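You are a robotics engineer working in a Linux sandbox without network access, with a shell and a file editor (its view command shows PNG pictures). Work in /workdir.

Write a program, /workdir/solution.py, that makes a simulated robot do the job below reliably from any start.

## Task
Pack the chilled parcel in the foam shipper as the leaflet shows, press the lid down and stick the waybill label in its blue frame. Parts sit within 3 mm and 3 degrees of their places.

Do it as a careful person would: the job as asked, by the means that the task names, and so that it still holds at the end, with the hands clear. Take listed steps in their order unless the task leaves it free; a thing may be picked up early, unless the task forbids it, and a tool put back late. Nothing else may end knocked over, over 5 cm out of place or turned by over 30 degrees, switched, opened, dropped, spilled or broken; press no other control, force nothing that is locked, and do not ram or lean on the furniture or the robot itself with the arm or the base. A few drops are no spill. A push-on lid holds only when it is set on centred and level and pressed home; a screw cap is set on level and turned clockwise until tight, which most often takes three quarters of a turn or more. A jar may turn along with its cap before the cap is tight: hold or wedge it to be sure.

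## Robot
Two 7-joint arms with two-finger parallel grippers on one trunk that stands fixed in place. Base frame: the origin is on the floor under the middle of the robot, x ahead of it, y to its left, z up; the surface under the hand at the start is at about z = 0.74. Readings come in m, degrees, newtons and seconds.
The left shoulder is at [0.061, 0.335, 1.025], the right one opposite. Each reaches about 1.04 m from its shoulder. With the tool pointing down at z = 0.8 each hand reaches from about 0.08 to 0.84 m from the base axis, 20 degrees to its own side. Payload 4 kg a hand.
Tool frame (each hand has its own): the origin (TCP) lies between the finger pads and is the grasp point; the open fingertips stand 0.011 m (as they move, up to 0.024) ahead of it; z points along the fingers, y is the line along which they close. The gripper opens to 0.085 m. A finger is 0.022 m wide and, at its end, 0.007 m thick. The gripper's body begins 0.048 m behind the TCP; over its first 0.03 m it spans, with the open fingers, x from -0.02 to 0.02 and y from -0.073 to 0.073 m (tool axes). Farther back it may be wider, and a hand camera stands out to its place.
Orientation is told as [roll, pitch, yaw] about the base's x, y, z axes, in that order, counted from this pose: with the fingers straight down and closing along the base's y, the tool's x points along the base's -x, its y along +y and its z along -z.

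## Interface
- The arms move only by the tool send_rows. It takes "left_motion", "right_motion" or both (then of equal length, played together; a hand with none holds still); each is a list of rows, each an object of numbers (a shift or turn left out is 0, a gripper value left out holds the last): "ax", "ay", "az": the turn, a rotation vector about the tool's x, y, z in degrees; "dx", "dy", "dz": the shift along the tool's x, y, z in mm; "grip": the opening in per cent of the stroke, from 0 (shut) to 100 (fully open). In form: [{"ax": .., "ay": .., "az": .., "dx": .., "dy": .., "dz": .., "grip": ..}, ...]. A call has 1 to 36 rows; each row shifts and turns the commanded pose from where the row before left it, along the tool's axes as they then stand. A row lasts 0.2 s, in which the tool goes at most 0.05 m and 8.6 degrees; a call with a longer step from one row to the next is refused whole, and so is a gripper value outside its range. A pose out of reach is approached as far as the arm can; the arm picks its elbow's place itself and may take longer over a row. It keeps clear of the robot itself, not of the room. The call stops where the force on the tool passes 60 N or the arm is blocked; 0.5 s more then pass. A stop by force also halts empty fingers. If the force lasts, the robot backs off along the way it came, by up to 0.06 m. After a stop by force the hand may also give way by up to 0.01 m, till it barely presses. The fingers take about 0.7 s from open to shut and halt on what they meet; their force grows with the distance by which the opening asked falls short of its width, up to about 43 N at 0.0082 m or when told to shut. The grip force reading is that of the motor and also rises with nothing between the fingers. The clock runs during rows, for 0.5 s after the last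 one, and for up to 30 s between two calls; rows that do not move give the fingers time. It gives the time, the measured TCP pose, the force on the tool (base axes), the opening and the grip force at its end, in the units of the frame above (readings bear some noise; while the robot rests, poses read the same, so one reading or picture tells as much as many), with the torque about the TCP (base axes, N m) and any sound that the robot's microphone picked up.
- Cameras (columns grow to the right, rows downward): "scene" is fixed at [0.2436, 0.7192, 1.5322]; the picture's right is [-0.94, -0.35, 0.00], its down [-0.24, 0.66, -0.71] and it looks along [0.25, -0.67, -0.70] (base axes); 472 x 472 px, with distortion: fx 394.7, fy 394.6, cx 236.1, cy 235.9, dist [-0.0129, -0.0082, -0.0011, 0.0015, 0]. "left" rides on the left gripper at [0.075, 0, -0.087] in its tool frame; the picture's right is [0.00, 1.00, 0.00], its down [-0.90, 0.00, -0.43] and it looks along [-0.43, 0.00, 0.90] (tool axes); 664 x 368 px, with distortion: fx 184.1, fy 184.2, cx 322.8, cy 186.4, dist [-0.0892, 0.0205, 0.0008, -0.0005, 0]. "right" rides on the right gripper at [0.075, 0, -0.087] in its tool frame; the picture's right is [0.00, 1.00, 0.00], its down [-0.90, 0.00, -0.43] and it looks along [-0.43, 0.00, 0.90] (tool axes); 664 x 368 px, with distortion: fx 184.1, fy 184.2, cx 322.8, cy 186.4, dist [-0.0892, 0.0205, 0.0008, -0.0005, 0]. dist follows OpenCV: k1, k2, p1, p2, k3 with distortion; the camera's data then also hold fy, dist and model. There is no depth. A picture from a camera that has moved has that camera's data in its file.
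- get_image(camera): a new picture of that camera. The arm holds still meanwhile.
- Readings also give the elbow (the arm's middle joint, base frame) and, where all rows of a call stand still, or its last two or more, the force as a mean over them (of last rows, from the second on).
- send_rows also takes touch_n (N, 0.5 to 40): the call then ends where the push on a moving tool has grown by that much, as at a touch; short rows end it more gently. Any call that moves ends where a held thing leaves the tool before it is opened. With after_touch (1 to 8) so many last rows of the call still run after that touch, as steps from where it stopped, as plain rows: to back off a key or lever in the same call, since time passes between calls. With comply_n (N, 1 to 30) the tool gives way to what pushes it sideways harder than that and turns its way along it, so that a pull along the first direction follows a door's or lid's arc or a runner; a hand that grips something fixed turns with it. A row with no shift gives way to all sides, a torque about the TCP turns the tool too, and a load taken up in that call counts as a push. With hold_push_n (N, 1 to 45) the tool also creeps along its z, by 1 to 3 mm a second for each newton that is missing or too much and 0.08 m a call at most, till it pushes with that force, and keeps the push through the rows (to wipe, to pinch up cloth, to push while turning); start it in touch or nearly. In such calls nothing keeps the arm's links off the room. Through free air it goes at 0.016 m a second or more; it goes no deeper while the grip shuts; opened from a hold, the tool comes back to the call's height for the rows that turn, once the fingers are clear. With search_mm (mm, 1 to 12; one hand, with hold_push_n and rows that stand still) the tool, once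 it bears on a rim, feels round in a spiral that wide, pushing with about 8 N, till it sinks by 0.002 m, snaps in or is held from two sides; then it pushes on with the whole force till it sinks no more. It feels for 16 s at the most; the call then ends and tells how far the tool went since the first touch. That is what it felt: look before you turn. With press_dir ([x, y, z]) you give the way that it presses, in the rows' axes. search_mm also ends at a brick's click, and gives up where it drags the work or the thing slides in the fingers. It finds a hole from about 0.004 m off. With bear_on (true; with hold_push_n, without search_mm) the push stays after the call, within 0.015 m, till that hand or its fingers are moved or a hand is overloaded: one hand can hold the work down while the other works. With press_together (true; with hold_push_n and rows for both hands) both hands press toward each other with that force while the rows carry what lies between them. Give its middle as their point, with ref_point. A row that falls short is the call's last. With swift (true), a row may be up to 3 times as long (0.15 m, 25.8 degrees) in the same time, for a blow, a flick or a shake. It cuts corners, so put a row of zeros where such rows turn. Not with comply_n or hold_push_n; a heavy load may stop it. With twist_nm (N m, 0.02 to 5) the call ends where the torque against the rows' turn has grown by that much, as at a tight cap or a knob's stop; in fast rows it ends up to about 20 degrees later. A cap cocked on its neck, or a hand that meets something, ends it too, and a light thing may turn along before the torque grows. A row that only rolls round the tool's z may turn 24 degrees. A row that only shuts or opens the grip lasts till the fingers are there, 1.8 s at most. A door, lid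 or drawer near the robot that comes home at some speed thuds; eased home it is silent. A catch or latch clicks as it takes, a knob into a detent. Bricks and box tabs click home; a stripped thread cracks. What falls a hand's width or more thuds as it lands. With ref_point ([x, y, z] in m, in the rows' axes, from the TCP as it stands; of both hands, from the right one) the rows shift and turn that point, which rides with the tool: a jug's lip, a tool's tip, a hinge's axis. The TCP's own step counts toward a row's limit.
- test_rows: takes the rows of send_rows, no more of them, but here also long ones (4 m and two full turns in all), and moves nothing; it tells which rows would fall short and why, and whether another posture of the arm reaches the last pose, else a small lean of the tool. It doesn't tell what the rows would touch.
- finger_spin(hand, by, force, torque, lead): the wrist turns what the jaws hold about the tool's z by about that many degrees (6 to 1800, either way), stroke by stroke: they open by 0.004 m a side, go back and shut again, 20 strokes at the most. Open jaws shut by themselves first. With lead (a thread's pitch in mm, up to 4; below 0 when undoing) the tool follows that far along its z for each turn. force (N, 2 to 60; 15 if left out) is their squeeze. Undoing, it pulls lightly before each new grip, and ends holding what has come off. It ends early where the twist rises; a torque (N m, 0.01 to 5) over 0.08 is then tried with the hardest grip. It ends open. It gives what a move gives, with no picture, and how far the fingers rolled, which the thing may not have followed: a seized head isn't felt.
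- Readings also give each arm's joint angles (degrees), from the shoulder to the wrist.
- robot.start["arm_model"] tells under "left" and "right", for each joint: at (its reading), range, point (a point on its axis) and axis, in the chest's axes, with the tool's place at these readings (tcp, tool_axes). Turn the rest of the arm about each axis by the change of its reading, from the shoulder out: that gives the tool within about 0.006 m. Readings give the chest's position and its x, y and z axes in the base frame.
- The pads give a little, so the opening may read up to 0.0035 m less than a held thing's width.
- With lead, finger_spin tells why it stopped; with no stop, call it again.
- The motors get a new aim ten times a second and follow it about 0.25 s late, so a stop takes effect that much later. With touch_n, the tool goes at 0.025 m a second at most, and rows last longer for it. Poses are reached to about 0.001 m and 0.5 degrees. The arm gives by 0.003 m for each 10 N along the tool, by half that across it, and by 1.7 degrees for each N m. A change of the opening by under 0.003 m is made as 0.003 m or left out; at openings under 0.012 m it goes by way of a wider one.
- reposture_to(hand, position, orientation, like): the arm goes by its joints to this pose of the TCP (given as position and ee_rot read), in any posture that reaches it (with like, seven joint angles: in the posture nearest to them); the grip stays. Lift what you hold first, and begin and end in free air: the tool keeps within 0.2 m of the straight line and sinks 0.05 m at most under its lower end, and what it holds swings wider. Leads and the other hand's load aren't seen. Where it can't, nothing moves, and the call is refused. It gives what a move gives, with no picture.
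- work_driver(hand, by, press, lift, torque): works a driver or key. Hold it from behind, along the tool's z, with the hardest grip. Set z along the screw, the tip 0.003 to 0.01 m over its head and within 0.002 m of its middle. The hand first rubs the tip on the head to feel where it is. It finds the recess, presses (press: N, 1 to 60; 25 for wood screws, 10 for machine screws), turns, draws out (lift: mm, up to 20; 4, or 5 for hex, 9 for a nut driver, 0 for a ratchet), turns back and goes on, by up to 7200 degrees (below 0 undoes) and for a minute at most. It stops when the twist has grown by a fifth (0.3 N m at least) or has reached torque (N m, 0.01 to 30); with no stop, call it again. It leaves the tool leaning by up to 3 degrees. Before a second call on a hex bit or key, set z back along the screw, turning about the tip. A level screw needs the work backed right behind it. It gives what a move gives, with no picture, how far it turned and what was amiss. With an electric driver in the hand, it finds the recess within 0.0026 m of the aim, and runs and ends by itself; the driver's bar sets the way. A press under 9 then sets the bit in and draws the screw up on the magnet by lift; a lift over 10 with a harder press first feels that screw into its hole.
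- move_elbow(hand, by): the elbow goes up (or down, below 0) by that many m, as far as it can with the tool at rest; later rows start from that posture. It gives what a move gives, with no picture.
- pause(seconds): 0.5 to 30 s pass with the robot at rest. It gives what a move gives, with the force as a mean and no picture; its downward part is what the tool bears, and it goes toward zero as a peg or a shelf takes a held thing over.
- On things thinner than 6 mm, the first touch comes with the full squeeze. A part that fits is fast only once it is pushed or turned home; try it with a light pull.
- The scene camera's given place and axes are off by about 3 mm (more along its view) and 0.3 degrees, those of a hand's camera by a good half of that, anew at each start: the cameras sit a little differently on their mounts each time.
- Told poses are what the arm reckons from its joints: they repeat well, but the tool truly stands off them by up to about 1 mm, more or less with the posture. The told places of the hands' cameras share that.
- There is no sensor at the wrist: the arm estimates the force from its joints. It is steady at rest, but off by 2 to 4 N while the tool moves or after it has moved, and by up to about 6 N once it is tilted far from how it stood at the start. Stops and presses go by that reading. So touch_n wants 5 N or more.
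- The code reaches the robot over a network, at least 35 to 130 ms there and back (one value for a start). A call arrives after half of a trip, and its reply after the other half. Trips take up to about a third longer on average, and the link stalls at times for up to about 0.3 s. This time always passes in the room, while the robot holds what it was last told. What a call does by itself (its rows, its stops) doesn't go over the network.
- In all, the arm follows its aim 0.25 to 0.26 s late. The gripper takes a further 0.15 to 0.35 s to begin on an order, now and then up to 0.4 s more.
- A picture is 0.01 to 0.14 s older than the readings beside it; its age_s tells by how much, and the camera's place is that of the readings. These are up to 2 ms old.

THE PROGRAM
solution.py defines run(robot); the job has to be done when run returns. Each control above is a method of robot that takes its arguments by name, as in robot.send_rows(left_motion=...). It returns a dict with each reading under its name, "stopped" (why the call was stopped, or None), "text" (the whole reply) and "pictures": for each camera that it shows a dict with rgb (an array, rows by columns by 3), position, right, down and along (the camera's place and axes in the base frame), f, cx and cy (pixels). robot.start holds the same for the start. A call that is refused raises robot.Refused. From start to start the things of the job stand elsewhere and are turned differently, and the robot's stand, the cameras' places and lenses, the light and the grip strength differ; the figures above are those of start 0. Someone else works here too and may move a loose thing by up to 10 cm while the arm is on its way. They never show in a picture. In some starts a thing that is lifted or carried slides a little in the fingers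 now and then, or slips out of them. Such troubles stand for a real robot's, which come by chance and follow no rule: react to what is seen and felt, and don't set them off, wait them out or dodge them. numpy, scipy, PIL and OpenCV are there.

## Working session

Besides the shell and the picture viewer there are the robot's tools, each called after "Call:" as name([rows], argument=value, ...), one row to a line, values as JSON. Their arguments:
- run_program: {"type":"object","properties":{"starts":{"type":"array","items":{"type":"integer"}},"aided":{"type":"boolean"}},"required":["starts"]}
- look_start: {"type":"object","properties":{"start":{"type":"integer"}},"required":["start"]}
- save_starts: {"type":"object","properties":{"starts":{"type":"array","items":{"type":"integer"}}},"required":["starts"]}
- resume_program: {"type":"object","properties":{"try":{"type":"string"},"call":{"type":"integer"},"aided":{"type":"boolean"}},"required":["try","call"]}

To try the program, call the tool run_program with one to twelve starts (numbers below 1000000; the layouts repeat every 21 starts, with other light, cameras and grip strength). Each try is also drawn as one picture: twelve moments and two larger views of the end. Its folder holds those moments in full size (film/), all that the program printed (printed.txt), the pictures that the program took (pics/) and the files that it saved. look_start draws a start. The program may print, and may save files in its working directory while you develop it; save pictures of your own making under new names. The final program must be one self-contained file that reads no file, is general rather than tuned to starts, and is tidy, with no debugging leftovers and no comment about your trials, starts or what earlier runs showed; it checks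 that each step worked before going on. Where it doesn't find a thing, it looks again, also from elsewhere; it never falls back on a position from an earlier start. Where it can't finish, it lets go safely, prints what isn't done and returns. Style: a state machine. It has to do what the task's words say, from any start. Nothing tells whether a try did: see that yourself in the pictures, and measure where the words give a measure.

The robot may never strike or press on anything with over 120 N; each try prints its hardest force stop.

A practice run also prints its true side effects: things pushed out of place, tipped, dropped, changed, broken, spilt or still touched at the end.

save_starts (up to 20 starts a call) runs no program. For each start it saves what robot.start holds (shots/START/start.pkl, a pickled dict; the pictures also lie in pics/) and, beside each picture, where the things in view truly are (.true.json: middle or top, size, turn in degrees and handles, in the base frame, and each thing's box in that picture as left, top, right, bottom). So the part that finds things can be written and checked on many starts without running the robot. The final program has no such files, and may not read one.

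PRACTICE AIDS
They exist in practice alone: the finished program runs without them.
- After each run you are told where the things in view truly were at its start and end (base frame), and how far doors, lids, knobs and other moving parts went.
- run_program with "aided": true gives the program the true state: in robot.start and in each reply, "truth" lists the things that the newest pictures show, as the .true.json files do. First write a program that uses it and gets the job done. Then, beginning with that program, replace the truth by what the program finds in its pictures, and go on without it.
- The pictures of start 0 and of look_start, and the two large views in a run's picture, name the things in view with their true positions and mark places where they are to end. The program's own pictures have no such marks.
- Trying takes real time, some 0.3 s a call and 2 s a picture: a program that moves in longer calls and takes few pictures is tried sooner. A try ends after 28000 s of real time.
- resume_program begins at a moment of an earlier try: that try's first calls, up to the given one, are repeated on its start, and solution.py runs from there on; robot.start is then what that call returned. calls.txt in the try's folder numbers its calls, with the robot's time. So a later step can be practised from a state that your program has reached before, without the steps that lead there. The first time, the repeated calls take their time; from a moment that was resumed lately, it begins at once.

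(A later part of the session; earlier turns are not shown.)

```bash
cd /workdir && sed -n 420,470p src/p70_job.py; cat src/p30_view.py src/p35_fit.py
```

```text
            return self.seek
        if thing.kind in DIVIDERS and plan.tries % 3 == 1:
            return self.show_divider
        if plan.tries > len(NUDGES):
            plan.turn_back()
        return self.carry

    def show_divider(self):
        """Shows the held divider to the other hand's camera, as its own sees it only edge on."""
        plan, arm, room, watcher = self.plan, self.use(self.plan.arm), self.room, self.free_arms()[0]
        options = []
        for x, side, quarter in itertools.product((0.48, 0.55, 0.62), (60, 75, 90, 105), (90, -90)):
            spot, side = np.array([x, 0, 0.89]), -side * watcher.kinematics.outward
            shown = Pose.flat(*spot, side + quarter) @ plan.in_hand.inv()
            post = Pose(spot - 0.17 * heading(side) + 0.04 * UP, hand_axes(side, 60))
            options.append((effort(room, arm, shown, 0.0, plan.thing) + effort(room, watcher, post, FULL_OPENING, None), shown, post))
        _, shown, post = min(options, key=lambda option: option[0])
        arm.travel(shown, room)
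        watcher.travel(post, room)
        view = watcher.look()
        view.hide_hand(arm.pose, arm.width)
        plan.note_slide(view, plan.thing.kind.outline)
        return self.carry

    def seek(self):
        """Looks for a thing that was moved or has fallen."""
        thing = self.plan.thing
        if thing.kind is LID:
            return self.inspect_lid
        if not locate(self.room, thing, self.look_round(thing.pose.p), 0.2):
            self.room.things.remove(thing)
        return self.choose

    def finish(self):
        """Puts back what is still held, takes the hands away and tells what isn't done."""
        room = self.room
        for arm in self.arms:
            with contextlib.suppress(Setback):
                if arm.load:
                    back = arm.load.pick()
                    arm.travel(back.raised(0.04), room)
                    arm.line(back, 0.004, touch_n=8)
                    arm.let_go()
                arm.retire(room)
        undone = [f"a {place.kind.name} isn't in its place" for place in PACKING + [LABEL_PLACE] if not room.at(place)]
        undone += [f"the {kind.name} isn't pressed down" for kind in (LID, LABEL) if kind not in self.pressed]
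        print("Not done: " + "; ".join(undone) if undone else "The parcel is packed, shut and labelled.")


def run(robot):
    Job(robot).run()


# ---------------------------------------------------------------- pictures

def ramp(value, low, high):
    return np.clip((value - low) / (high - low), 0, 1)


def excess(a, b):
    return (a - b) / (a + b + 8)


# Picture planes in which edges are looked for, and masks that tell how much a pixel is of a colour.
PLANES = {
    "light": lambda r, g, b: 0.45 * r + 0.4 * g + 0.15 * b,
    "red": lambda r, g, b: r - g,
    "yellow": lambda r, g, b: g - b,
    "blue": lambda r, g, b: b - r,
    "brown": lambda r, g, b: r - b,
    "card": lambda r, g, b: 50 * PLANES["is brown"](r, g, b),
    "is white": lambda r, g, b: ramp(np.minimum(r, b), 105, 140),
    "is paper": lambda r, g, b: ramp(cv2.dilate(np.minimum(r, b), np.ones((2, 2))), 125, 175),
    "is cream": lambda r, g, b: ramp(excess(r, b), -0.02, 0.0) * ramp(g, 80, 100),
    "is red": lambda r, g, b: ramp(excess(r, g), 0.2, 0.3),
    "is yellow": lambda r, g, b: ramp(excess(np.minimum(r, g), b), 0.3, 0.42),
    "is blue": lambda r, g, b: ramp(excess(b, r), 0.21, 0.3),
    "is ink": lambda r, g, b: ramp(b - r - cv2.medianBlur(b - r, 5), 2, 14),
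    "is brown": lambda r, g, b: (ramp(excess(r, b), 0.06, 0.14) * ramp(excess(r, g), 0.03, 0.07)
                                 * ramp(excess(r, g), 0.32, 0.24) * ramp(excess(g, b), 0.48, 0.38)),
}
TABLE_COLOUR = np.array([91.0, 108.0, 120.0])


class View:
    """One picture with its camera. `mount` corrects the camera's told place, in the camera's own axes;
    `gain` evens out its colours; `clear` marks the pixels that show the room."""

    def __init__(self, picture, mount=None, gain=1.0):
        self.rgb = (np.asarray(picture["rgb"]) * gain).astype(np.float32)
        axes = np.column_stack([picture["right"], picture["down"], picture["along"]])
        self.told = Pose(picture["position"], Rotation.from_matrix(axes).as_matrix())
        self.camera = self.told @ (mount or Pose())
        self.focal = np.array([picture["f"], picture.get("fy", picture["f"])])
        self.centre = np.array([picture["cx"], picture["cy"]])
        self.dist = np.asarray(picture.get("dist", np.zeros(5)), float)
        self.clear = np.zeros(self.rgb.shape[:2], np.float32)
        self.clear[2:-2, 2:-2] = 1
        self.planes = {}

    def pixels(self, q):
        """Pixels of points in the camera's axes; those behind it land far outside the picture."""
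        ahead = q[..., 2] > 0.01
        xy = np.clip(q[..., :2] / np.where(ahead, q[..., 2], 1.0)[..., None], -5, 5)
        x, y = xy[..., 0], xy[..., 1]
        k1, k2, p1, p2, k3 = self.dist
        r = x * x + y * y
        g = 1 + r * (k1 + r * (k2 + r * k3))
        bent = np.stack([x * g + 2 * p1 * x * y + p2 * (r + 2 * x * x),
                         y * g + 2 * p2 * x * y + p1 * (r + 2 * y * y)], -1)
        return np.where((ahead & (r < 6))[..., None], bent * self.focal + self.centre, -1000.0)

    def project(self, points):
        return self.pixels(self.camera.local(points))

    def hide(self, points, margin=3):
        """Marks the picture of the convex body round these points as not clear."""
        share = np.linspace(0, 1, 4)[:, None, None, None]
        uv = self.project((points[:, None] * share + points[None] * (1 - share)).reshape(-1, 3))
        uv = uv[uv[:, 0] > -999]
        if len(uv) > 2:
            hull = cv2.convexHull(np.round(uv).astype(np.int32))
            cv2.fillConvexPoly(self.clear, hull, 0)
            cv2.polylines(self.clear, [hull], True, 0, 2 * margin)

    def without(self, bodies):
        """This view with several bodies hidden."""
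        view = copy.copy(self)
        view.clear = self.clear.copy()
        for points in bodies:
            view.hide(points, 1)
        return view

    def hide_fingers(self, tool, opening):
        sections = finger_sections(opening)
        for a, b in zip(sections, sections[1:]):
            for side in (1, -1):
                self.hide(tool.at(np.vstack([a, b]) * [1, side, 1]))
        self.hide(tool.at(box_corners((-0.02, 0.02), (-0.02, 0.02), (-0.085, -0.050))))

    def hide_hand(self, tool, opening):
        """Marks the picture of the other hand as not clear."""
        self.hide_fingers(tool, opening)
        points = hand_points(FULL_OPENING)
        self.hide(tool.at(points[points[:, 2] < -0.07]))

    def plane(self, name):
        if name not in self.planes:
            self.planes[name] = np.ascontiguousarray(PLANES[name](*cv2.split(self.rgb)), np.float32)
        return self.planes[name]

    @staticmethod
    def sample(image, uv):
        uv = np.asarray(uv, np.float32)
        if uv.ndim == 3:
            return cv2.remap(image, uv, None, cv2.INTER_LINEAR)
        return cv2.remap(image, uv[None], None, cv2.INTER_LINEAR)[0]

    def sees(self, points):
        return self.sample(self.clear, self.project(points)) > 0.99

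    def table_colours(self):
        """The colours of the pixels that look like the bare table."""
        x, y = np.meshgrid(np.arange(0.28, 0.8, 0.012), np.arange(-0.5, 0.45, 0.012))
        points = np.column_stack([x.ravel(), y.ravel(), np.full(x.size, TABLE)])
        colours = self.sample(self.rgb, self.project(points))[self.sees(points)]
        blueness = excess(colours[:, 2], colours[:, 0])
        return colours[(blueness > 0.03) & (blueness < 0.26) & (colours[:, 1] > 1.05 * colours[:, 0])]


# ---------------------------------------------------------------- fitting shapes to pictures

class Edges:
    """Points on a thing's edges, in its own axes, each with the edge's direction and the side on which
    the picture plane is brighter."""

    def __init__(self, plane, points, along, bright, least=3.0):
        self.plane, self.points, self.along, self.bright, self.least = plane, points, along, bright, least

    def only(self, keep):
        return Edges(self.plane, self.points[keep], self.along[keep], self.bright[keep], self.least)


def rectangle(plane, half, z, bright_inside=True, pitch=0.006, trim=0.004):
    """The edges of a level rectangle."""
    points, along, inward = [], [], []
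    for axis in (0, 1):
        run = np.linspace(trim - half[axis], half[axis] - trim, max(3, int(2 * half[axis] / pitch)))
        t, n = np.eye(3)[axis], np.eye(3)[1 - axis]
        for sign in (-1, 1):
            points.append(run[:, None] * t + sign * half[1 - axis] * n + z * UP)
            along.append(np.tile(t, (len(run), 1)))
            inward.append(np.tile(-sign * n, (len(run), 1)))
    return Edges(plane, np.vstack(points), np.vstack(along), np.vstack(inward) * (1 if bright_inside else -1))


def silhouette(plane, pieces, eye, pitch=0.003):
    """The outline, seen from `eye`, of convex pieces that are brighter than what lies behind them."""
    ahead = unit(np.vstack(pieces).mean(0) - eye)
    across = np.linalg.svd(ahead[None])[2][1:]

    def flat(points):
        return (100 * (points - eye) @ across.T / np.maximum((points - eye) @ ahead, 1e-3)[:, None]).astype(np.float32)

    rings = [piece[cv2.convexHull(flat(piece), returnPoints=False)[:, 0]] for piece in pieces]
    points, along, bright = [], [], []
    for ring, piece in zip(rings, pieces):
        others = [flat(other) for other in rings if other is not ring]
        for a, b in zip(ring, np.roll(ring, -1, 0)):
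            count = max(1, round(np.linalg.norm(b - a) / pitch))
            run = a + (b - a) * ((np.arange(count) + 0.5) / count)[:, None]
            for point, (u, v) in zip(run, flat(run).tolist()):
                if all(cv2.pointPolygonTest(other, (u, v), True) < -0.3 for other in others):
                    points.append(point)
                    along.append(b - a)
                    bright.append(piece.mean(0) - point)
    points, along, bright = (np.reshape(v, (-1, 3)) for v in (points, along, bright))
    return Edges(plane, points, unit(along), unit(bright), least=6.0)


class Trace:
    """Where a picture shows a thing's edges: each point's step, looked for within `reach` pixels across it."""

    def __init__(self, view, edges, pose, reach):
        self.view, self.looked = view, 0
        self.points, self.uv, self.normal = np.zeros((0, 3)), np.zeros((0, 2)), np.zeros((0, 2))
        if len(edges.points):
            edges = edges.only(view.sees(pose.at(edges.points)))
        if len(edges.points):
            self.measure(edges, pose, reach)

    def measure(self, edges, pose, reach):
        view, world = self.view, pose.at(edges.points)
        uv = view.project(world)
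        along = unit(view.project(world + 1e-4 * edges.along @ pose.R.T) - uv + 1e-9)
        normal = along[:, ::-1] * [1, -1]
        side = ((view.project(world + 1e-4 * edges.bright @ pose.R.T) - uv) * normal).sum(1)
        normal *= np.where(side < 0, -1, 1)[:, None]
        steps = np.arange(-reach - 1.5, reach + 1.51, 0.5)
        line = uv[:, None] + steps[:, None] * normal[:, None]
        profile = sum(view.sample(view.plane(edges.plane), line + k * along[:, None]) for k in (-0.7, 0, 0.7)) / 3
        slope = (profile[:, 4:] + profile[:, 3:-1] - profile[:, 1:-3] - profile[:, :-4]) / 3
        clear = view.sample(view.clear, line[:, 3:-3]) > 0.99
        steps, rows = steps[3:-3], np.arange(len(uv))
        peaks = slope[:, 1:-1] * (clear & (slope[:, 1:-1] >= slope[:, :-2]) & (slope[:, 1:-1] > slope[:, 2:]))
        best = np.argmax(peaks * np.exp(-0.5 * (steps / reach) ** 2), 1)
        before, at, after = (slope[rows, best + k] for k in range(3))
        offset = steps[best] + 0.25 * np.clip((after - before) / np.maximum(2 * at - before - after, 1e-6), -1, 1)
        found = peaks[rows, best] > edges.least
        self.looked = len(uv)
        self.points, self.uv, self.normal = edges.points[found], (uv + offset[:, None] * normal)[found], normal[found]

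    def misses(self, pose, camera=None):
        seen = self.view.pixels((camera or self.view.camera).local(pose.at(self.points)))
        return ((seen - self.uv) * self.normal).sum(1)


def traces(shape, pose, views, reach):
    found = [Trace(view, edges, pose, reach) for view in views for edges in shape(pose.local(view.camera.p))]
    return [t for t in found if t.looked]


def solve(misses, start, scale, rounds=3):
    """Robust least squares. `misses(x)` is in pixels; x counts in expected spreads, which hold it near 0."""
    x = np.array(start, float)
    for _ in range(rounds):
        r = misses(x)
        J = np.column_stack([(misses(x + 1e-3 * e) - r) / 1e-3 for e in np.eye(len(x))])
        w = 1 / (1 + (r / scale) ** 2) ** 2
        x -= np.linalg.solve(J.T @ (J * w[:, None]) + np.eye(len(x)), J.T @ (w * r) + x)
    return x


def freedoms(*ways):
    """The ways in which a fit may move a thing: ("shift", direction, metres) or ("turn", axis, degrees)."""
    return np.array([np.r_[unit(v) * size, 0, 0, 0] if way == "shift" else np.r_[0, 0, 0, unit(v) * np.radians(size)]
                     for way, v, size in ways])


ON_LEVEL = freedoms(("shift", (1, 0, 0), 0.01), ("shift", (0, 1, 0), 0.01), ("turn", UP, 8))
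ANYHOW = freedoms(("shift", (1, 0, 0), 0.005), ("shift", (0, 1, 0), 0.005), ("shift", UP, 0.008),
                  ("turn", UP, 3), ("turn", (1, 0, 0), 3), ("turn", (0, 1, 0), 3))


class Fit:
    """A shape fitted to pictures: its pose, how many edge points could be seen and the share that agree."""

    def __init__(self, shape, guess, views, free=ON_LEVEL, reaches=(5, 3, 2)):
        x, self.pose, found = np.zeros(len(free)), guess, []
        for reach in reaches:
            found = traces(shape, self.pose, views, reach)
            if not found:
                break
            x = solve(lambda x: np.concatenate([t.misses(guess.nudged(x @ free)) for t in found]), x, reach / 2.5)
            self.pose = guess.nudged(x @ free)
        self.seen = sum(t.looked for t in found)
        self.share = sum(int((np.abs(t.misses(self.pose)) < 1.0).sum()) for t in found) / max(self.seen, 1)

    def good(self, share=0.55, seen=20):
        return self.share >= share and self.seen >= seen


def calibrate(views, shape, guess, mount):
    """Finds a hand camera's mount error from its pictures of a level thing. Gives it and the thing's pose."""
    spread = np.array([0.002, 0.002, 0.002, 0.004, 0.004, 0.004])
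    x = np.r_[np.r_[mount.p, np.radians(turn_vector(mount.R))] / spread, np.zeros(3)]

    def unpack(x):
        return Pose().nudged(x[:6] * spread), guess.nudged(x[6:] @ ON_LEVEL)

    def misses(x):
        mount, pose = unpack(x)
        return np.concatenate([np.zeros(0)] + [t.misses(pose, t.view.told @ mount) for t in found])

    for reach in (8, 6, 4, 2, 2):
        mount, pose = unpack(x)
        for view in views:
            view.camera = view.told @ mount
        found = traces(shape, pose, views, reach)
        x = solve(misses, x, reach / 3)
    return unpack(x)


class Layer:
    """A level cut through a thing, for the search: a rounded rectangle with a band that shows the mask's
    colour and a band that doesn't. Bands count from the outline outward."""

    def __init__(self, mask, z, half, radius=0.0, shows=(-1, -0.001), lacks=(0.003, 0.010), centre=0.0):
        self.mask, self.z, self.half, self.radius = mask, z, np.array(half), radius
        self.shows, self.lacks, self.centre = shows, lacks, centre

    def kernel(self, yaw, cell):
        n = int((np.hypot(*self.half) + abs(self.centre) + 0.014) / cell)
        fine = (np.arange(-3 * n - 1, 3 * n + 2) * cell / 3).astype(np.float32)
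        c, s = np.float32(heading(yaw)[:2])
        a = np.abs(fine[:, None] * c + fine * s - np.float32(self.centre)) - np.float32(self.half[0] - self.radius)
        b = np.abs(fine * c - fine[:, None] * s) - np.float32(self.half[1] - self.radius)
        d = np.hypot(np.maximum(a, 0), np.maximum(b, 0)) + np.minimum(np.maximum(a, b), 0) - self.radius
        shows, lacks = ((d > low) & (d < high) for low, high in (self.shows, self.lacks))
        kernel = (shows / shows.sum() - lacks / lacks.sum()).astype(np.float32)
        return 9 * cv2.resize(kernel, (2 * n + 1, 2 * n + 1), interpolation=cv2.INTER_AREA)


def search(layers, yaws, views, area, base, cell, count):
    """The likeliest places of a thing that stands on the level `base` within the area (x0, x1, y0, y1)."""
    rim = max(np.hypot(*layer.half) for layer in layers)
    xs, ys = np.arange(area[0] - rim, area[1] + rim, cell), np.arange(area[2] - rim, area[3] + rim, cell)
    grid = np.stack(np.meshgrid(xs, ys, [0.0], indexing="ij"), -1)[:, :, 0]
    maps = []
    for layer in layers:
        points = grid + UP * (base + layer.z)
        total, weight = np.zeros(grid.shape[:2], np.float32), np.full(grid.shape[:2], 0.01, np.float32)
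        for view in views:
            uv, rays = view.project(points), view.camera.p - points
            w = view.sample(view.clear, uv) * rays[..., 2] / np.linalg.norm(rays, axis=-1) ** 2
            total += w * view.sample(view.plane(layer.mask), uv)
            weight += w
        maps.append(total / weight)
    scores = np.array([sum(cv2.filter2D(level, -1, layer.kernel(yaw, cell), borderType=cv2.BORDER_CONSTANT)
                           for layer, level in zip(layers, maps)) for yaw in yaws]) / len(layers)
    best, which = scores.max(0), scores.argmax(0)
    inside = (grid[..., 0] >= area[0]) & (grid[..., 0] <= area[1]) & (grid[..., 1] >= area[2]) & (grid[..., 1] <= area[3])
    peaks = np.argwhere((best == ndimage.maximum_filter(best, int(0.03 / cell))) & (best > 0.15) & inside)
    peaks = sorted(peaks.tolist(), key=lambda ij: -best[ij[0], ij[1]])[:count]
    return [(Pose.flat(xs[i], ys[j], base, yaws[which[i, j]]), float(best[i, j])) for i, j in peaks]
```

```bash
cd /workdir && cat src/p40_kinds.py src/p45_room.py src/p50_arm.py
```

```text
# ---------------------------------------------------------------- the things of the job

def slab(half, bottom, top):
    return box_corners((-half[0], half[0]), (-half[1], half[1]), (bottom, top))


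def facing(edges, eye, least):
    """Keeps the edges from whose dark side the eye looks, by at least the slope `least`."""
    rays = eye - edges.points
    return edges.only(-(rays * edges.bright).sum(1) > least * rays[:, 2])


class Body:
    """An upright box in a thing's axes, with its upright edges rounded by `radius`."""

    def __init__(self, half, bottom, top, centre=(0, 0), radius=0.0):
        self.centre = np.array([*centre, (bottom + top) / 2])
        self.half, self.radius = np.array([*half, (top - bottom) / 2]), radius
        if radius:
            self.corners = np.vstack([circle(radius, bottom, 12), circle(radius, top, 12)])
        else:
            self.corners = slab(half, bottom, top) + [*centre, 0]

    def distance(self, points):
        q = np.abs(points - self.centre) - self.half + [self.radius, self.radius, 0]
        side = np.hypot(*np.maximum(q[:, :2], 0).T) + np.minimum(q[:, :2].max(1), 0) - self.radius
        return np.hypot(np.maximum(side, 0), np.maximum(q[:, 2], 0)) + np.minimum(np.maximum(side, q[:, 2]), 0)


class Kind:
    """What a kind of thing measures and looks like. `shape(eye)` gives the edges to fit, `layers` the cuts
    to search with, `period` the turn after which it looks the same (None: any)."""

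    def __init__(self, name, bodies, shape, layers=(), period=180, base=TABLE):
        self.name, self.bodies, self.shape = name, bodies, shape
        self.layers, self.period, self.base = layers, period, base
        self.corners = np.vstack([body.corners for body in bodies])
        self.size = np.hypot(*self.corners[:, :2].T).max()
        self.height = self.corners[:, 2].max()

    def top_shape(self, eye):
        """The edges that still show once the thing is packed."""
        return [edges.only(edges.points[:, 2] > 0.033) for edges in self.shape(eye)]

    def outline(self, eye):
        """The edges of a divider that hangs free."""
        return [silhouette("card", [self.corners], eye)]

    def spot(self, views, area, count, base=None):
        """Rough poses of such things in the area, each with a score."""
        large = self.size > 0.05
        yaws = np.arange(0, self.period, 4 if large else 10) if self.period else [0.0]
        return search(self.layers, yaws, views, area, base or self.base, 0.004 if large else 0.003, count)

    def find(self, views, area, count=1, guesses=(), base=None):
        """Up to `count` fits of such things standing in the area, the best first."""
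        fits = [(Fit(self.shape, pose, views, reaches=(8, 4, 2, 2)), 0.6) for pose in guesses]
        for pose, score in self.spot(views, area, count + 3, base):
            # A single picture places a thing poorly along the line of sight.
            sight = unit((pose.p - views[0].camera.p) * [1, 1, 0])
            fits += [(Fit(self.shape, pose.moved(sight * shift), views, reaches=(8, 4, 2, 2)), score)
                     for shift in ((0, -0.012, 0.012) if len(views) == 1 else (0,))]
        found = []
        for fit, _ in sorted(fits, key=lambda pair: -pair[0].share - pair[1]):
            if fit.good(0.45) and all(np.linalg.norm(fit.pose.p - other.pose.p) > 0.025 for other in found):
                found.append(fit)
        return found[:count]


SHIPPER_OUTSIDE = rectangle("light", SHIPPER_HALF, LEDGE)
SHIPPER_INSIDE = rectangle("light", CAVITY_HALF, LIP, bright_inside=False)
LABEL_EDGES = rectangle("light", LABEL_HALF, 0.0, pitch=0.004)
RACK_EDGES = rectangle("brown", RACK_HALF, RACK_TOP)
BOTTLE_PIECES = [np.vstack([circle(0.0175, 0.078), circle(0.0175, 0.058)]),
                 np.vstack([circle(0.017, 0.058), circle(0.026, 0.045), circle(0.026, 0.034)])]
BRICK_PIECES = [np.vstack([slab((0.0272, 0.0093), 0.0025, 0.0655), slab((0.0247, 0.0068), 0, 0.068)])]


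def shipper_shape(eye):
    return [facing(SHIPPER_OUTSIDE, eye, -1.0), facing(SHIPPER_INSIDE, eye, 0.15)]


def rack_shape(eye):
    return [facing(RACK_EDGES, eye, -0.3)]


def bottle_kind(name, colour):
    bodies = [Body((r, r), bottom, top, radius=r)
              for r, bottom, top in ((0.026, 0, 0.047), (0.0215, 0.047, 0.053), (0.0175, 0.053, 0.078))]
    layers = [Layer("is " + colour, z, (r, r), r) for z, r in ((0.077, 0.0175), (0.042, 0.026))]
    return Kind(name, bodies, lambda eye: [silhouette(colour, BOTTLE_PIECES, eye)], layers, None)


def divider_kind(name, length):
    half = (length / 2, 0.0015)
    top = rectangle("brown", half, 0.044, pitch=0.004, trim=0.001)
    return Kind(name, [Body(half, 0, 0.044)], lambda eye: [top])


def frame_lines(z, width=1.0, pitch=0.006):
    """The outer and inner edges of the lid's blue frame."""
    return [rectangle("blue", np.add(FRAME_HALF, side * FRAME_LINE / 2) * (1, width), z, side > 0, pitch, 0.007) for side in SIDES]


def lid_kind(width):
    """The lid, squeezed to this share of its width."""
    half, frame, handle = (np.multiply(half, (1, width)) for half in (SHIPPER_HALF, FRAME_HALF, HANDLE_HALF))
    edges = [rectangle("light", half, LID_TOP)] + frame_lines(LID_TOP, width)
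    bodies = [Body(half, 0, LID_TOP)] + [Body(handle, LID_TOP, HANDLE_TOP, (s * HANDLE_AT, 0)) for s in SIDES]
    return Kind("lid", bodies, lambda eye: edges,
                [Layer("is white", LID_TOP, half, shows=(-0.03, -0.002)),
                 Layer("is ink", LID_TOP, frame, shows=(-0.002, 0.002), lacks=(0.006, 0.012))])


WALL = 0.0175 / 2
SHIPPER = Kind("shipper",
               [Body(SHIPPER_HALF, 0, FLOOR)]
               + [Body((SHIPPER_HALF[0], WALL), 0, LIP, (0, s * (CAVITY_HALF[1] + WALL))) for s in SIDES]
               + [Body((WALL, SHIPPER_HALF[1]), 0, LIP, (s * (CAVITY_HALF[0] + WALL), 0)) for s in SIDES]
               + [Body((0.0035, CAVITY_HALF[1]), 0, WALL_TOP, (s * CROSS_WALL, 0)) for s in SIDES],
               shipper_shape,
               [Layer("is white", LEDGE, SHIPPER_HALF, shows=(-0.015, -0.002)),
                Layer("is white", LIP, CAVITY_HALF, shows=(0.001, 0.008), lacks=(-0.010, -0.002))])
LID, SQUEEZED_LID = lid_kind(1.0), lid_kind(0.6)
LABEL = Kind("waybill label", [Body(LABEL_HALF, 0, 0.0005)], lambda eye: [LABEL_EDGES],
             [Layer("is paper", 0.0, LABEL_HALF, shows=(-0.012, -0.001))], base=TABLE + LABEL_LEVEL)
RACK = Kind("divider rack", [Body(RACK_HALF, 0, 0.013)], rack_shape,
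            [Layer("is brown", RACK_TOP, RACK_HALF, shows=(-0.03, -0.002))])
CHILLI = bottle_kind("chilli sauce bottle", "red")
HONEY = bottle_kind("honey bottle", "yellow")
BRICK = Kind("ice brick", [Body((0.0275, 0.0095), 0, 0.068)],
             lambda eye: [silhouette("blue", BRICK_PIECES, eye, 0.002)],
             [Layer("is blue", z, (0.0275, 0.0095)) for z in (0.066, 0.035, 0.003)])
LONG_DIVIDER = divider_kind("long divider", 0.179)
SHORT_DIVIDER = divider_kind("short divider", 0.118)


# ---------------------------------------------------------------- the room

class Thing:
    """A thing of the job where it was last seen; `place` is its place in the shipper once it is packed."""

    def __init__(self, kind, pose):
        self.kind, self.pose, self.place = kind, pose, None

    def likeliest(self, pose):
        """Of the poses in which the thing looks the same, the one that is turned least from its last."""
        spin = pose.yaw - self.pose.yaw
        return pose @ Pose.flat(0, 0, 0, wrap(spin, self.kind.period) - spin) if self.kind.period else pose


# The fixed furniture, in the axes of the divider rack, whose y faces the robot.
LEAFLET = Body((0.215, 0.05), 0, 0.31, (0, -0.05))
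LEAFLET_FOOT = Pose((0, -0.064, 0), turn((1, 0, 0), 30))
NEXT_LEAFLET_AT = -0.755
NEXT_STATIONS = [Body((0.205, 0.1125), 0, 0.092, (-0.655, 0.1425)), Body((0.2, 0.3), 0, 0.07, (0.79, 0.1))]
BACK_WALL = Body((1.0, 0.1), 0, 1.0, (0, -0.35))
TABLE_TOP = Body((2.0, 2.0), TABLE - 0.1, TABLE)
TRUNK = Body((0.13, 0.42), 0, 1.15)
DISPENSER = Body((0.060, 0.059), -LABEL_LEVEL, 0, (0.019, 0))


class Room:
    """What stands on the table."""

    def __init__(self):
        self.things, self.dispenser = [], None
        self.furniture = [(Pose(), [TABLE_TOP, TRUNK])]

    def furnish(self, rack, views):
        """Notes the rack and the furniture round it. The views tell where along the wall the leaflet leans."""
        foot, xs = rack @ LEAFLET_FOOT, np.arange(-0.4, 0.5, 0.005)
        points = foot.at([[(x, 0, z) for z in (0.04, 0.06, 0.08, 0.1, 0.12)] for x in xs])
        votes = sum(view.sample(view.clear * (view.plane("is cream") - 0.4), view.project(points)) for view in views)
        leaflet_at = xs[np.argmax(np.convolve(votes.sum(1), np.ones(85), "same"))]
        self.things.append(Thing(RACK, rack))
        self.furniture += [(foot @ Pose((x, 0, 0)), [LEAFLET]) for x in (leaflet_at, NEXT_LEAFLET_AT)]
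        self.furniture.append((rack, NEXT_STATIONS + [BACK_WALL]))

    def all(self, kind):
        return [thing for thing in self.things if thing.kind is kind]

    def one(self, kind):
        return next(iter(self.all(kind)), None)

    def loose(self, kind):
        return [thing for thing in self.all(kind) if not thing.place]

    def at(self, place):
        return next((thing for thing in self.things if thing.place is place), None)

    def in_shipper(self, pose):
        return bool((np.abs(self.one(SHIPPER).pose.local(pose.p)[:2]) < SHIPPER_HALF).all())

    def move(self, thing, pose):
        """Notes a thing's new pose. What is packed goes along with the shipper."""
        pose = thing.likeliest(pose)
        if thing.kind is SHIPPER:
            for packed in self.things:
                if packed.place:
                    packed.pose = pose @ thing.pose.inv() @ packed.pose
        thing.pose = pose

    def obstacles(self, without=None):
        found = self.furniture + [(t.pose, t.kind.bodies) for t in self.things if t is not without]
        return found + [(self.dispenser, [DISPENSER])] if self.dispenser else found

    def gaps(self, points, without=None, heed=0.04):
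        """The distances of these points from each obstacle that lies within `heed` of them."""
        gaps = [heed]
        for pose, bodies in self.obstacles(without):
            local = pose.local(points)
            low, high = local.min(0) - heed, local.max(0) + heed
            gaps += [body.distance(local).min() for body in bodies
                     if (body.centre + body.half > low).all() and (body.centre - body.half < high).all()]
        return np.array(gaps)

    def highest(self, without=None):
        return max([TABLE + 0.095] + [t.pose.p[2] + t.kind.height for t in self.things if t is not without])


# ---------------------------------------------------------------- the arms

DOWN = np.diag([-1.0, 1.0, -1.0])
HEADROOM = 0.02                         # between what is carried and the highest thing on the table


class Setback(Exception):
    """A step that didn't work out."""


def between(a, b, step, twist=0.0):
    """Poses along the straight way from a to b, at most `step` apart, turning by `twist` about the vertical."""
    rest = turn_vector(a.R.T @ turn(UP, -twist) @ b.R)
    count = int(np.ceil(max(np.linalg.norm(b.p - a.p) / step, (abs(twist) + np.linalg.norm(rest)) / 8, 1)))
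    return [Pose(a.p + (b.p - a.p) * t,
                 turn(UP, twist * t) @ a.R @ Rotation.from_rotvec(rest * t, degrees=True).as_matrix())
            for t in np.arange(1, count + 1) / count]


def rows(path):
    """The rows that lead from each pose to the next."""
    return [dict(zip(("dx", "dy", "dz", "ax", "ay", "az"), np.r_[1000 * a.local(b.p), turn_vector(a.R.T @ b.R)].tolist()))
            for a, b in zip(path, path[1:])]


class Link:
    """The robot's controls, and the newest readings."""

    def __init__(self, robot):
        self.robot, self.readings = robot, dict(robot.start)

    def call(self, control, **arguments):
        try:
            reply = getattr(self.robot, control)(**arguments)
        except self.robot.Refused as refusal:
            raise Setback(f"{control} was refused: {refusal}") from refusal
        self.readings.update(reply)
        return reply


class Arm:
    """One arm with its camera. `aim` is the pose that it was last sent to, `load` the plan whose thing it holds."""

    def __init__(self, link, hand):
        self.link, self.hand = link, hand
        chest = Pose(link.readings["chest position"], np.array(link.readings["chest axes"]).T)
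        self.kinematics = Kinematics(link.readings["arm_model"][hand], chest)
        self.aim, self.load = self.pose, None
        self.mount, self.gain, self.calibrated = Pose(), 1.0, False
        self.rest = Pose((0.42, 0.45 * self.kinematics.outward, 1.02), hand_axes(0))

    def reading(self, name):
        return self.link.readings[f"{self.hand}_{name}"]

    @property
    def pose(self):
        turned = Rotation.from_euler("xyz", self.reading("ee_rot"), degrees=True).as_matrix()
        return Pose(self.reading("position"), turned @ DOWN)

    @property
    def width(self):
        return self.reading("gripper_width")

    def is_at(self, pose, distance, angle):
        return np.linalg.norm(self.pose.p - pose.p) < distance and self.pose.angle_to(pose) < angle

    def follow(self, path, opening=None, **options):
        """Goes along the poses, one a row. Tells whether the hand came to the last one."""
        path = [self.aim] + path + path[-1:]
        motion = rows(path)
        if opening is not None:
            motion[0]["grip"] = 100 * opening / FULL_OPENING
        for first in range(0, len(motion), 36):
            part = motion[first:first + 36]
            reply = self.link.call("send_rows", **{self.hand + "_motion": part}, **options)
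            self.aim = path[first + len(part)]
            came = not reply["stopped"] and self.is_at(self.aim, 0.012, 4)
            if not came or not self.is_at(self.aim, 0.0022, 1.2):
                self.aim = self.pose
            if not came:
                return False
        return True

    def can_follow(self, path):
        every = len(path) // 30 + 1
        motion = rows([self.aim] + path[every - 1::every] + path[-1:])
        return "fall short" not in self.link.robot.test_rows(**{self.hand + "_motion": motion})["text"]

    def line(self, goal, step=0.03, **options):
        return self.follow(between(self.aim, goal, step), **options)

    def go(self, goal, step=0.03, **options):
        if not self.line(goal, step, **options):
            raise Setback(f"the {self.hand} hand didn't get where it was sent")

    def lift(self, height):
        self.line(self.within_reach(self.aim.raised(height)))

    def settle(self, goal):
        """Takes out what the hand stands off the goal, and gives the aim at which it stands best."""
        for _ in range(3):
            off = goal.p - self.pose.p
            if np.hypot(*off[:2]) < 0.0008 and abs(off[2]) < 0.0012 and self.pose.angle_to(goal) < 0.6:
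                break
            self.line(Pose(self.aim.p + 0.7 * off, goal.R))
        return self.aim

    def grip(self, opening):
        self.link.call("send_rows", **{self.hand + "_motion": [{"grip": 100 * opening / FULL_OPENING}]})

    def let_go(self):
        self.grip(self.load.release)
        self.load = None

    def reposture(self, goal):
        angles, _ = self.kinematics.posture(goal, 0.733)
        if angles is None:
            raise Setback(f"the {self.hand} arm can't reach there")
        orientation = Rotation.from_matrix(goal.R @ DOWN).as_euler("xyz", degrees=True)
        reply = self.link.call("reposture_to", hand=self.hand, position=goal.p.tolist(),
                               orientation=orientation.tolist(), like=angles.tolist())
        self.aim = goal if self.is_at(goal, 0.0022, 1.2) else self.pose
        if reply["stopped"]:
            raise Setback(f"the {self.hand} arm was stopped")

    def within_reach(self, pose):
        """The pose, drawn in level toward the shoulder as far as the arm's length demands."""
        wrist = self.kinematics.wrist(pose)
        spare = np.sqrt(max(0.727 ** 2 - wrist[2] ** 2, 0)) - np.hypot(*wrist[:2])
        return pose.moved(min(spare, 0) * unit(wrist * [1, 1, 0]))

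    def twist_to(self, goal):
        """The turn about the vertical to the goal that keeps the wrist's last joint within its range."""
        model = self.kinematics
        x, y, z, w = Rotation.from_matrix(goal.R @ self.aim.R.T).as_quat()
        twist = wrap(np.degrees(2 * np.arctan2(z, w)))
        angles, _ = model.posture(self.within_reach(goal), 0.733)
        if angles is None:
            return twist
        swing = wrap(bearing(model.wrist(goal)) - bearing(model.wrist(self.aim)))
        roll = swing + model.signs[6] * (self.reading("joint angles")[6] - angles[6])
        return roll + wrap(twist - roll)

    def route(self, first, last, twist, clearance):
        """The way across between two raised poses, bent where `clearance(pose)` finds too little room."""
        routes = []
        for back, up in ((0, 0), (0.05, 0), (0.1, 0), (0.05, 0.05), (0.15, 0.05), (-0.08, 0.05)):
            a, b = (pose.moved(np.array([-back, 0, up])) for pose in (first, last))
            across = [first] + between(first, a, 0.04) + between(a, b, 0.046, twist) + between(b, last, 0.04)
            across = [self.within_reach(pose) for pose in across]
            routes.append((min(map(clearance, across)), across))
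            if routes[-1][0] > 0.012:
                break
        return max(routes, key=lambda route: route[0])[1]

    def shape(self):
        """Points over the hand and its load, in tool axes."""
        return np.vstack([hand_points(FULL_OPENING)] + ([self.load.outline()] if self.load else []))

    def aloft(self, pose, room):
        """The pose, raised till the hand and its load are over everything on the table."""
        level = room.highest(self.load and self.load.thing) + HEADROOM
        return pose.raised(max(0.0, level - pose.at(self.shape())[:, 2].min()))

    def way(self, goal, room):
        """A path up, across and down to the goal that the arm can follow, or None."""
        shape, thing = self.shape(), self.load and self.load.thing
        near = self.twist_to(goal)
        for twist in (near, near - 360 * np.sign(near))[:1 + (abs(near) > 70)]:
            across = self.route(self.aloft(self.aim, room), self.aloft(goal, room), twist,
                                lambda pose: room.gaps(pose.at(shape), thing).min())
            corners = [self.aim] + across + [goal]
            path = [pose for a, b in zip(corners, corners[1:]) if np.linalg.norm(a.p - b.p) > 2e-4 or a.angle_to(b) > 0.1
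                    for pose in between(a, b, 0.048 if b in across[1:] else 0.03)] or [goal]
            if self.can_follow(path):
                return path
        return None

    def travel(self, goal, room, opening=FULL_OPENING):
        """Goes to the goal over everything on the table. Empty fingers take the given opening on the way."""
        path = self.way(goal, room)
        if not path:
            self.line(self.within_reach(self.aloft(self.aim, room).raised(0.05)))
            self.reposture(self.within_reach(self.aloft(goal, room).raised(0.05)))
            path = between(self.aim, goal, 0.03)
        self.follow(path, None if self.load else opening)
        if self.link.readings["stopped"]:
            raise Setback(f"the {self.hand} arm was stopped on its way")
        if not self.is_at(goal, 0.0022, 1.2):
            self.go(goal)

    def retire(self, room):
        if not self.is_at(self.rest, 0.01, 5):
            self.travel(self.rest, room)

    def press(self, pads, forces, room):
        """Presses straight down with the shut fingertips, from each of these poses in turn."""
        self.travel(pads[0].raised(0.03), room, opening=0)
        for pad, force in zip(pads, forces):
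            over = pad.at_height(max(self.aim.p[2], pad.p[2] + 0.012))
            self.follow(between(self.aim, over, 0.04) + between(over, pad.raised(0.002), 0.008))
            self.follow([self.aim] * 9, hold_push_n=force, press_dir=(-pad.R[2]).tolist())
            firm = self.reading("contact_force")[2] > 0.6 * force and -0.025 < self.pose.p[2] - pad.p[2] < 0.006
            self.line(self.aim.at_height(pad.p[2] + 0.035), 0.015)
            if not firm:
                raise Setback("the fingers found nothing firm to press")

    def body(self, pose):
        """Points along the arm and over its hand at a pose, each with the radius of what lies round it."""
        hand = pose.at(hand_points(FULL_OPENING))
        angles, _ = self.kinematics.posture(pose, 0.733)
        joints = self.kinematics.forward(self.reading("joint angles") if angles is None else angles)[1]
        links = np.vstack([np.linspace(joints[1], joints[3], 8), np.linspace(joints[3], joints[5], 8)])
        return np.vstack([hand, links]), np.r_[np.zeros(len(hand)), np.full(len(links), 0.05)]

    def crowding(self, pose, others):
        """A cost that grows as the arm at this pose nears the other arm's bodies, and is infinite close by."""
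        points, radii = self.body(pose)
        gap = min((spatial.distance.cdist(points, other) - radii[:, None] - thick).min() for other, thick in others)
        return 0.6 / gap if gap > 0.035 else np.inf

    def look(self):
        """A new view, without the fingers."""
        view = View(self.link.robot.get_image(camera=self.hand)["pictures"][self.hand], self.mount, self.gain)
        view.hide_fingers(self.pose, self.width)
        return view
```

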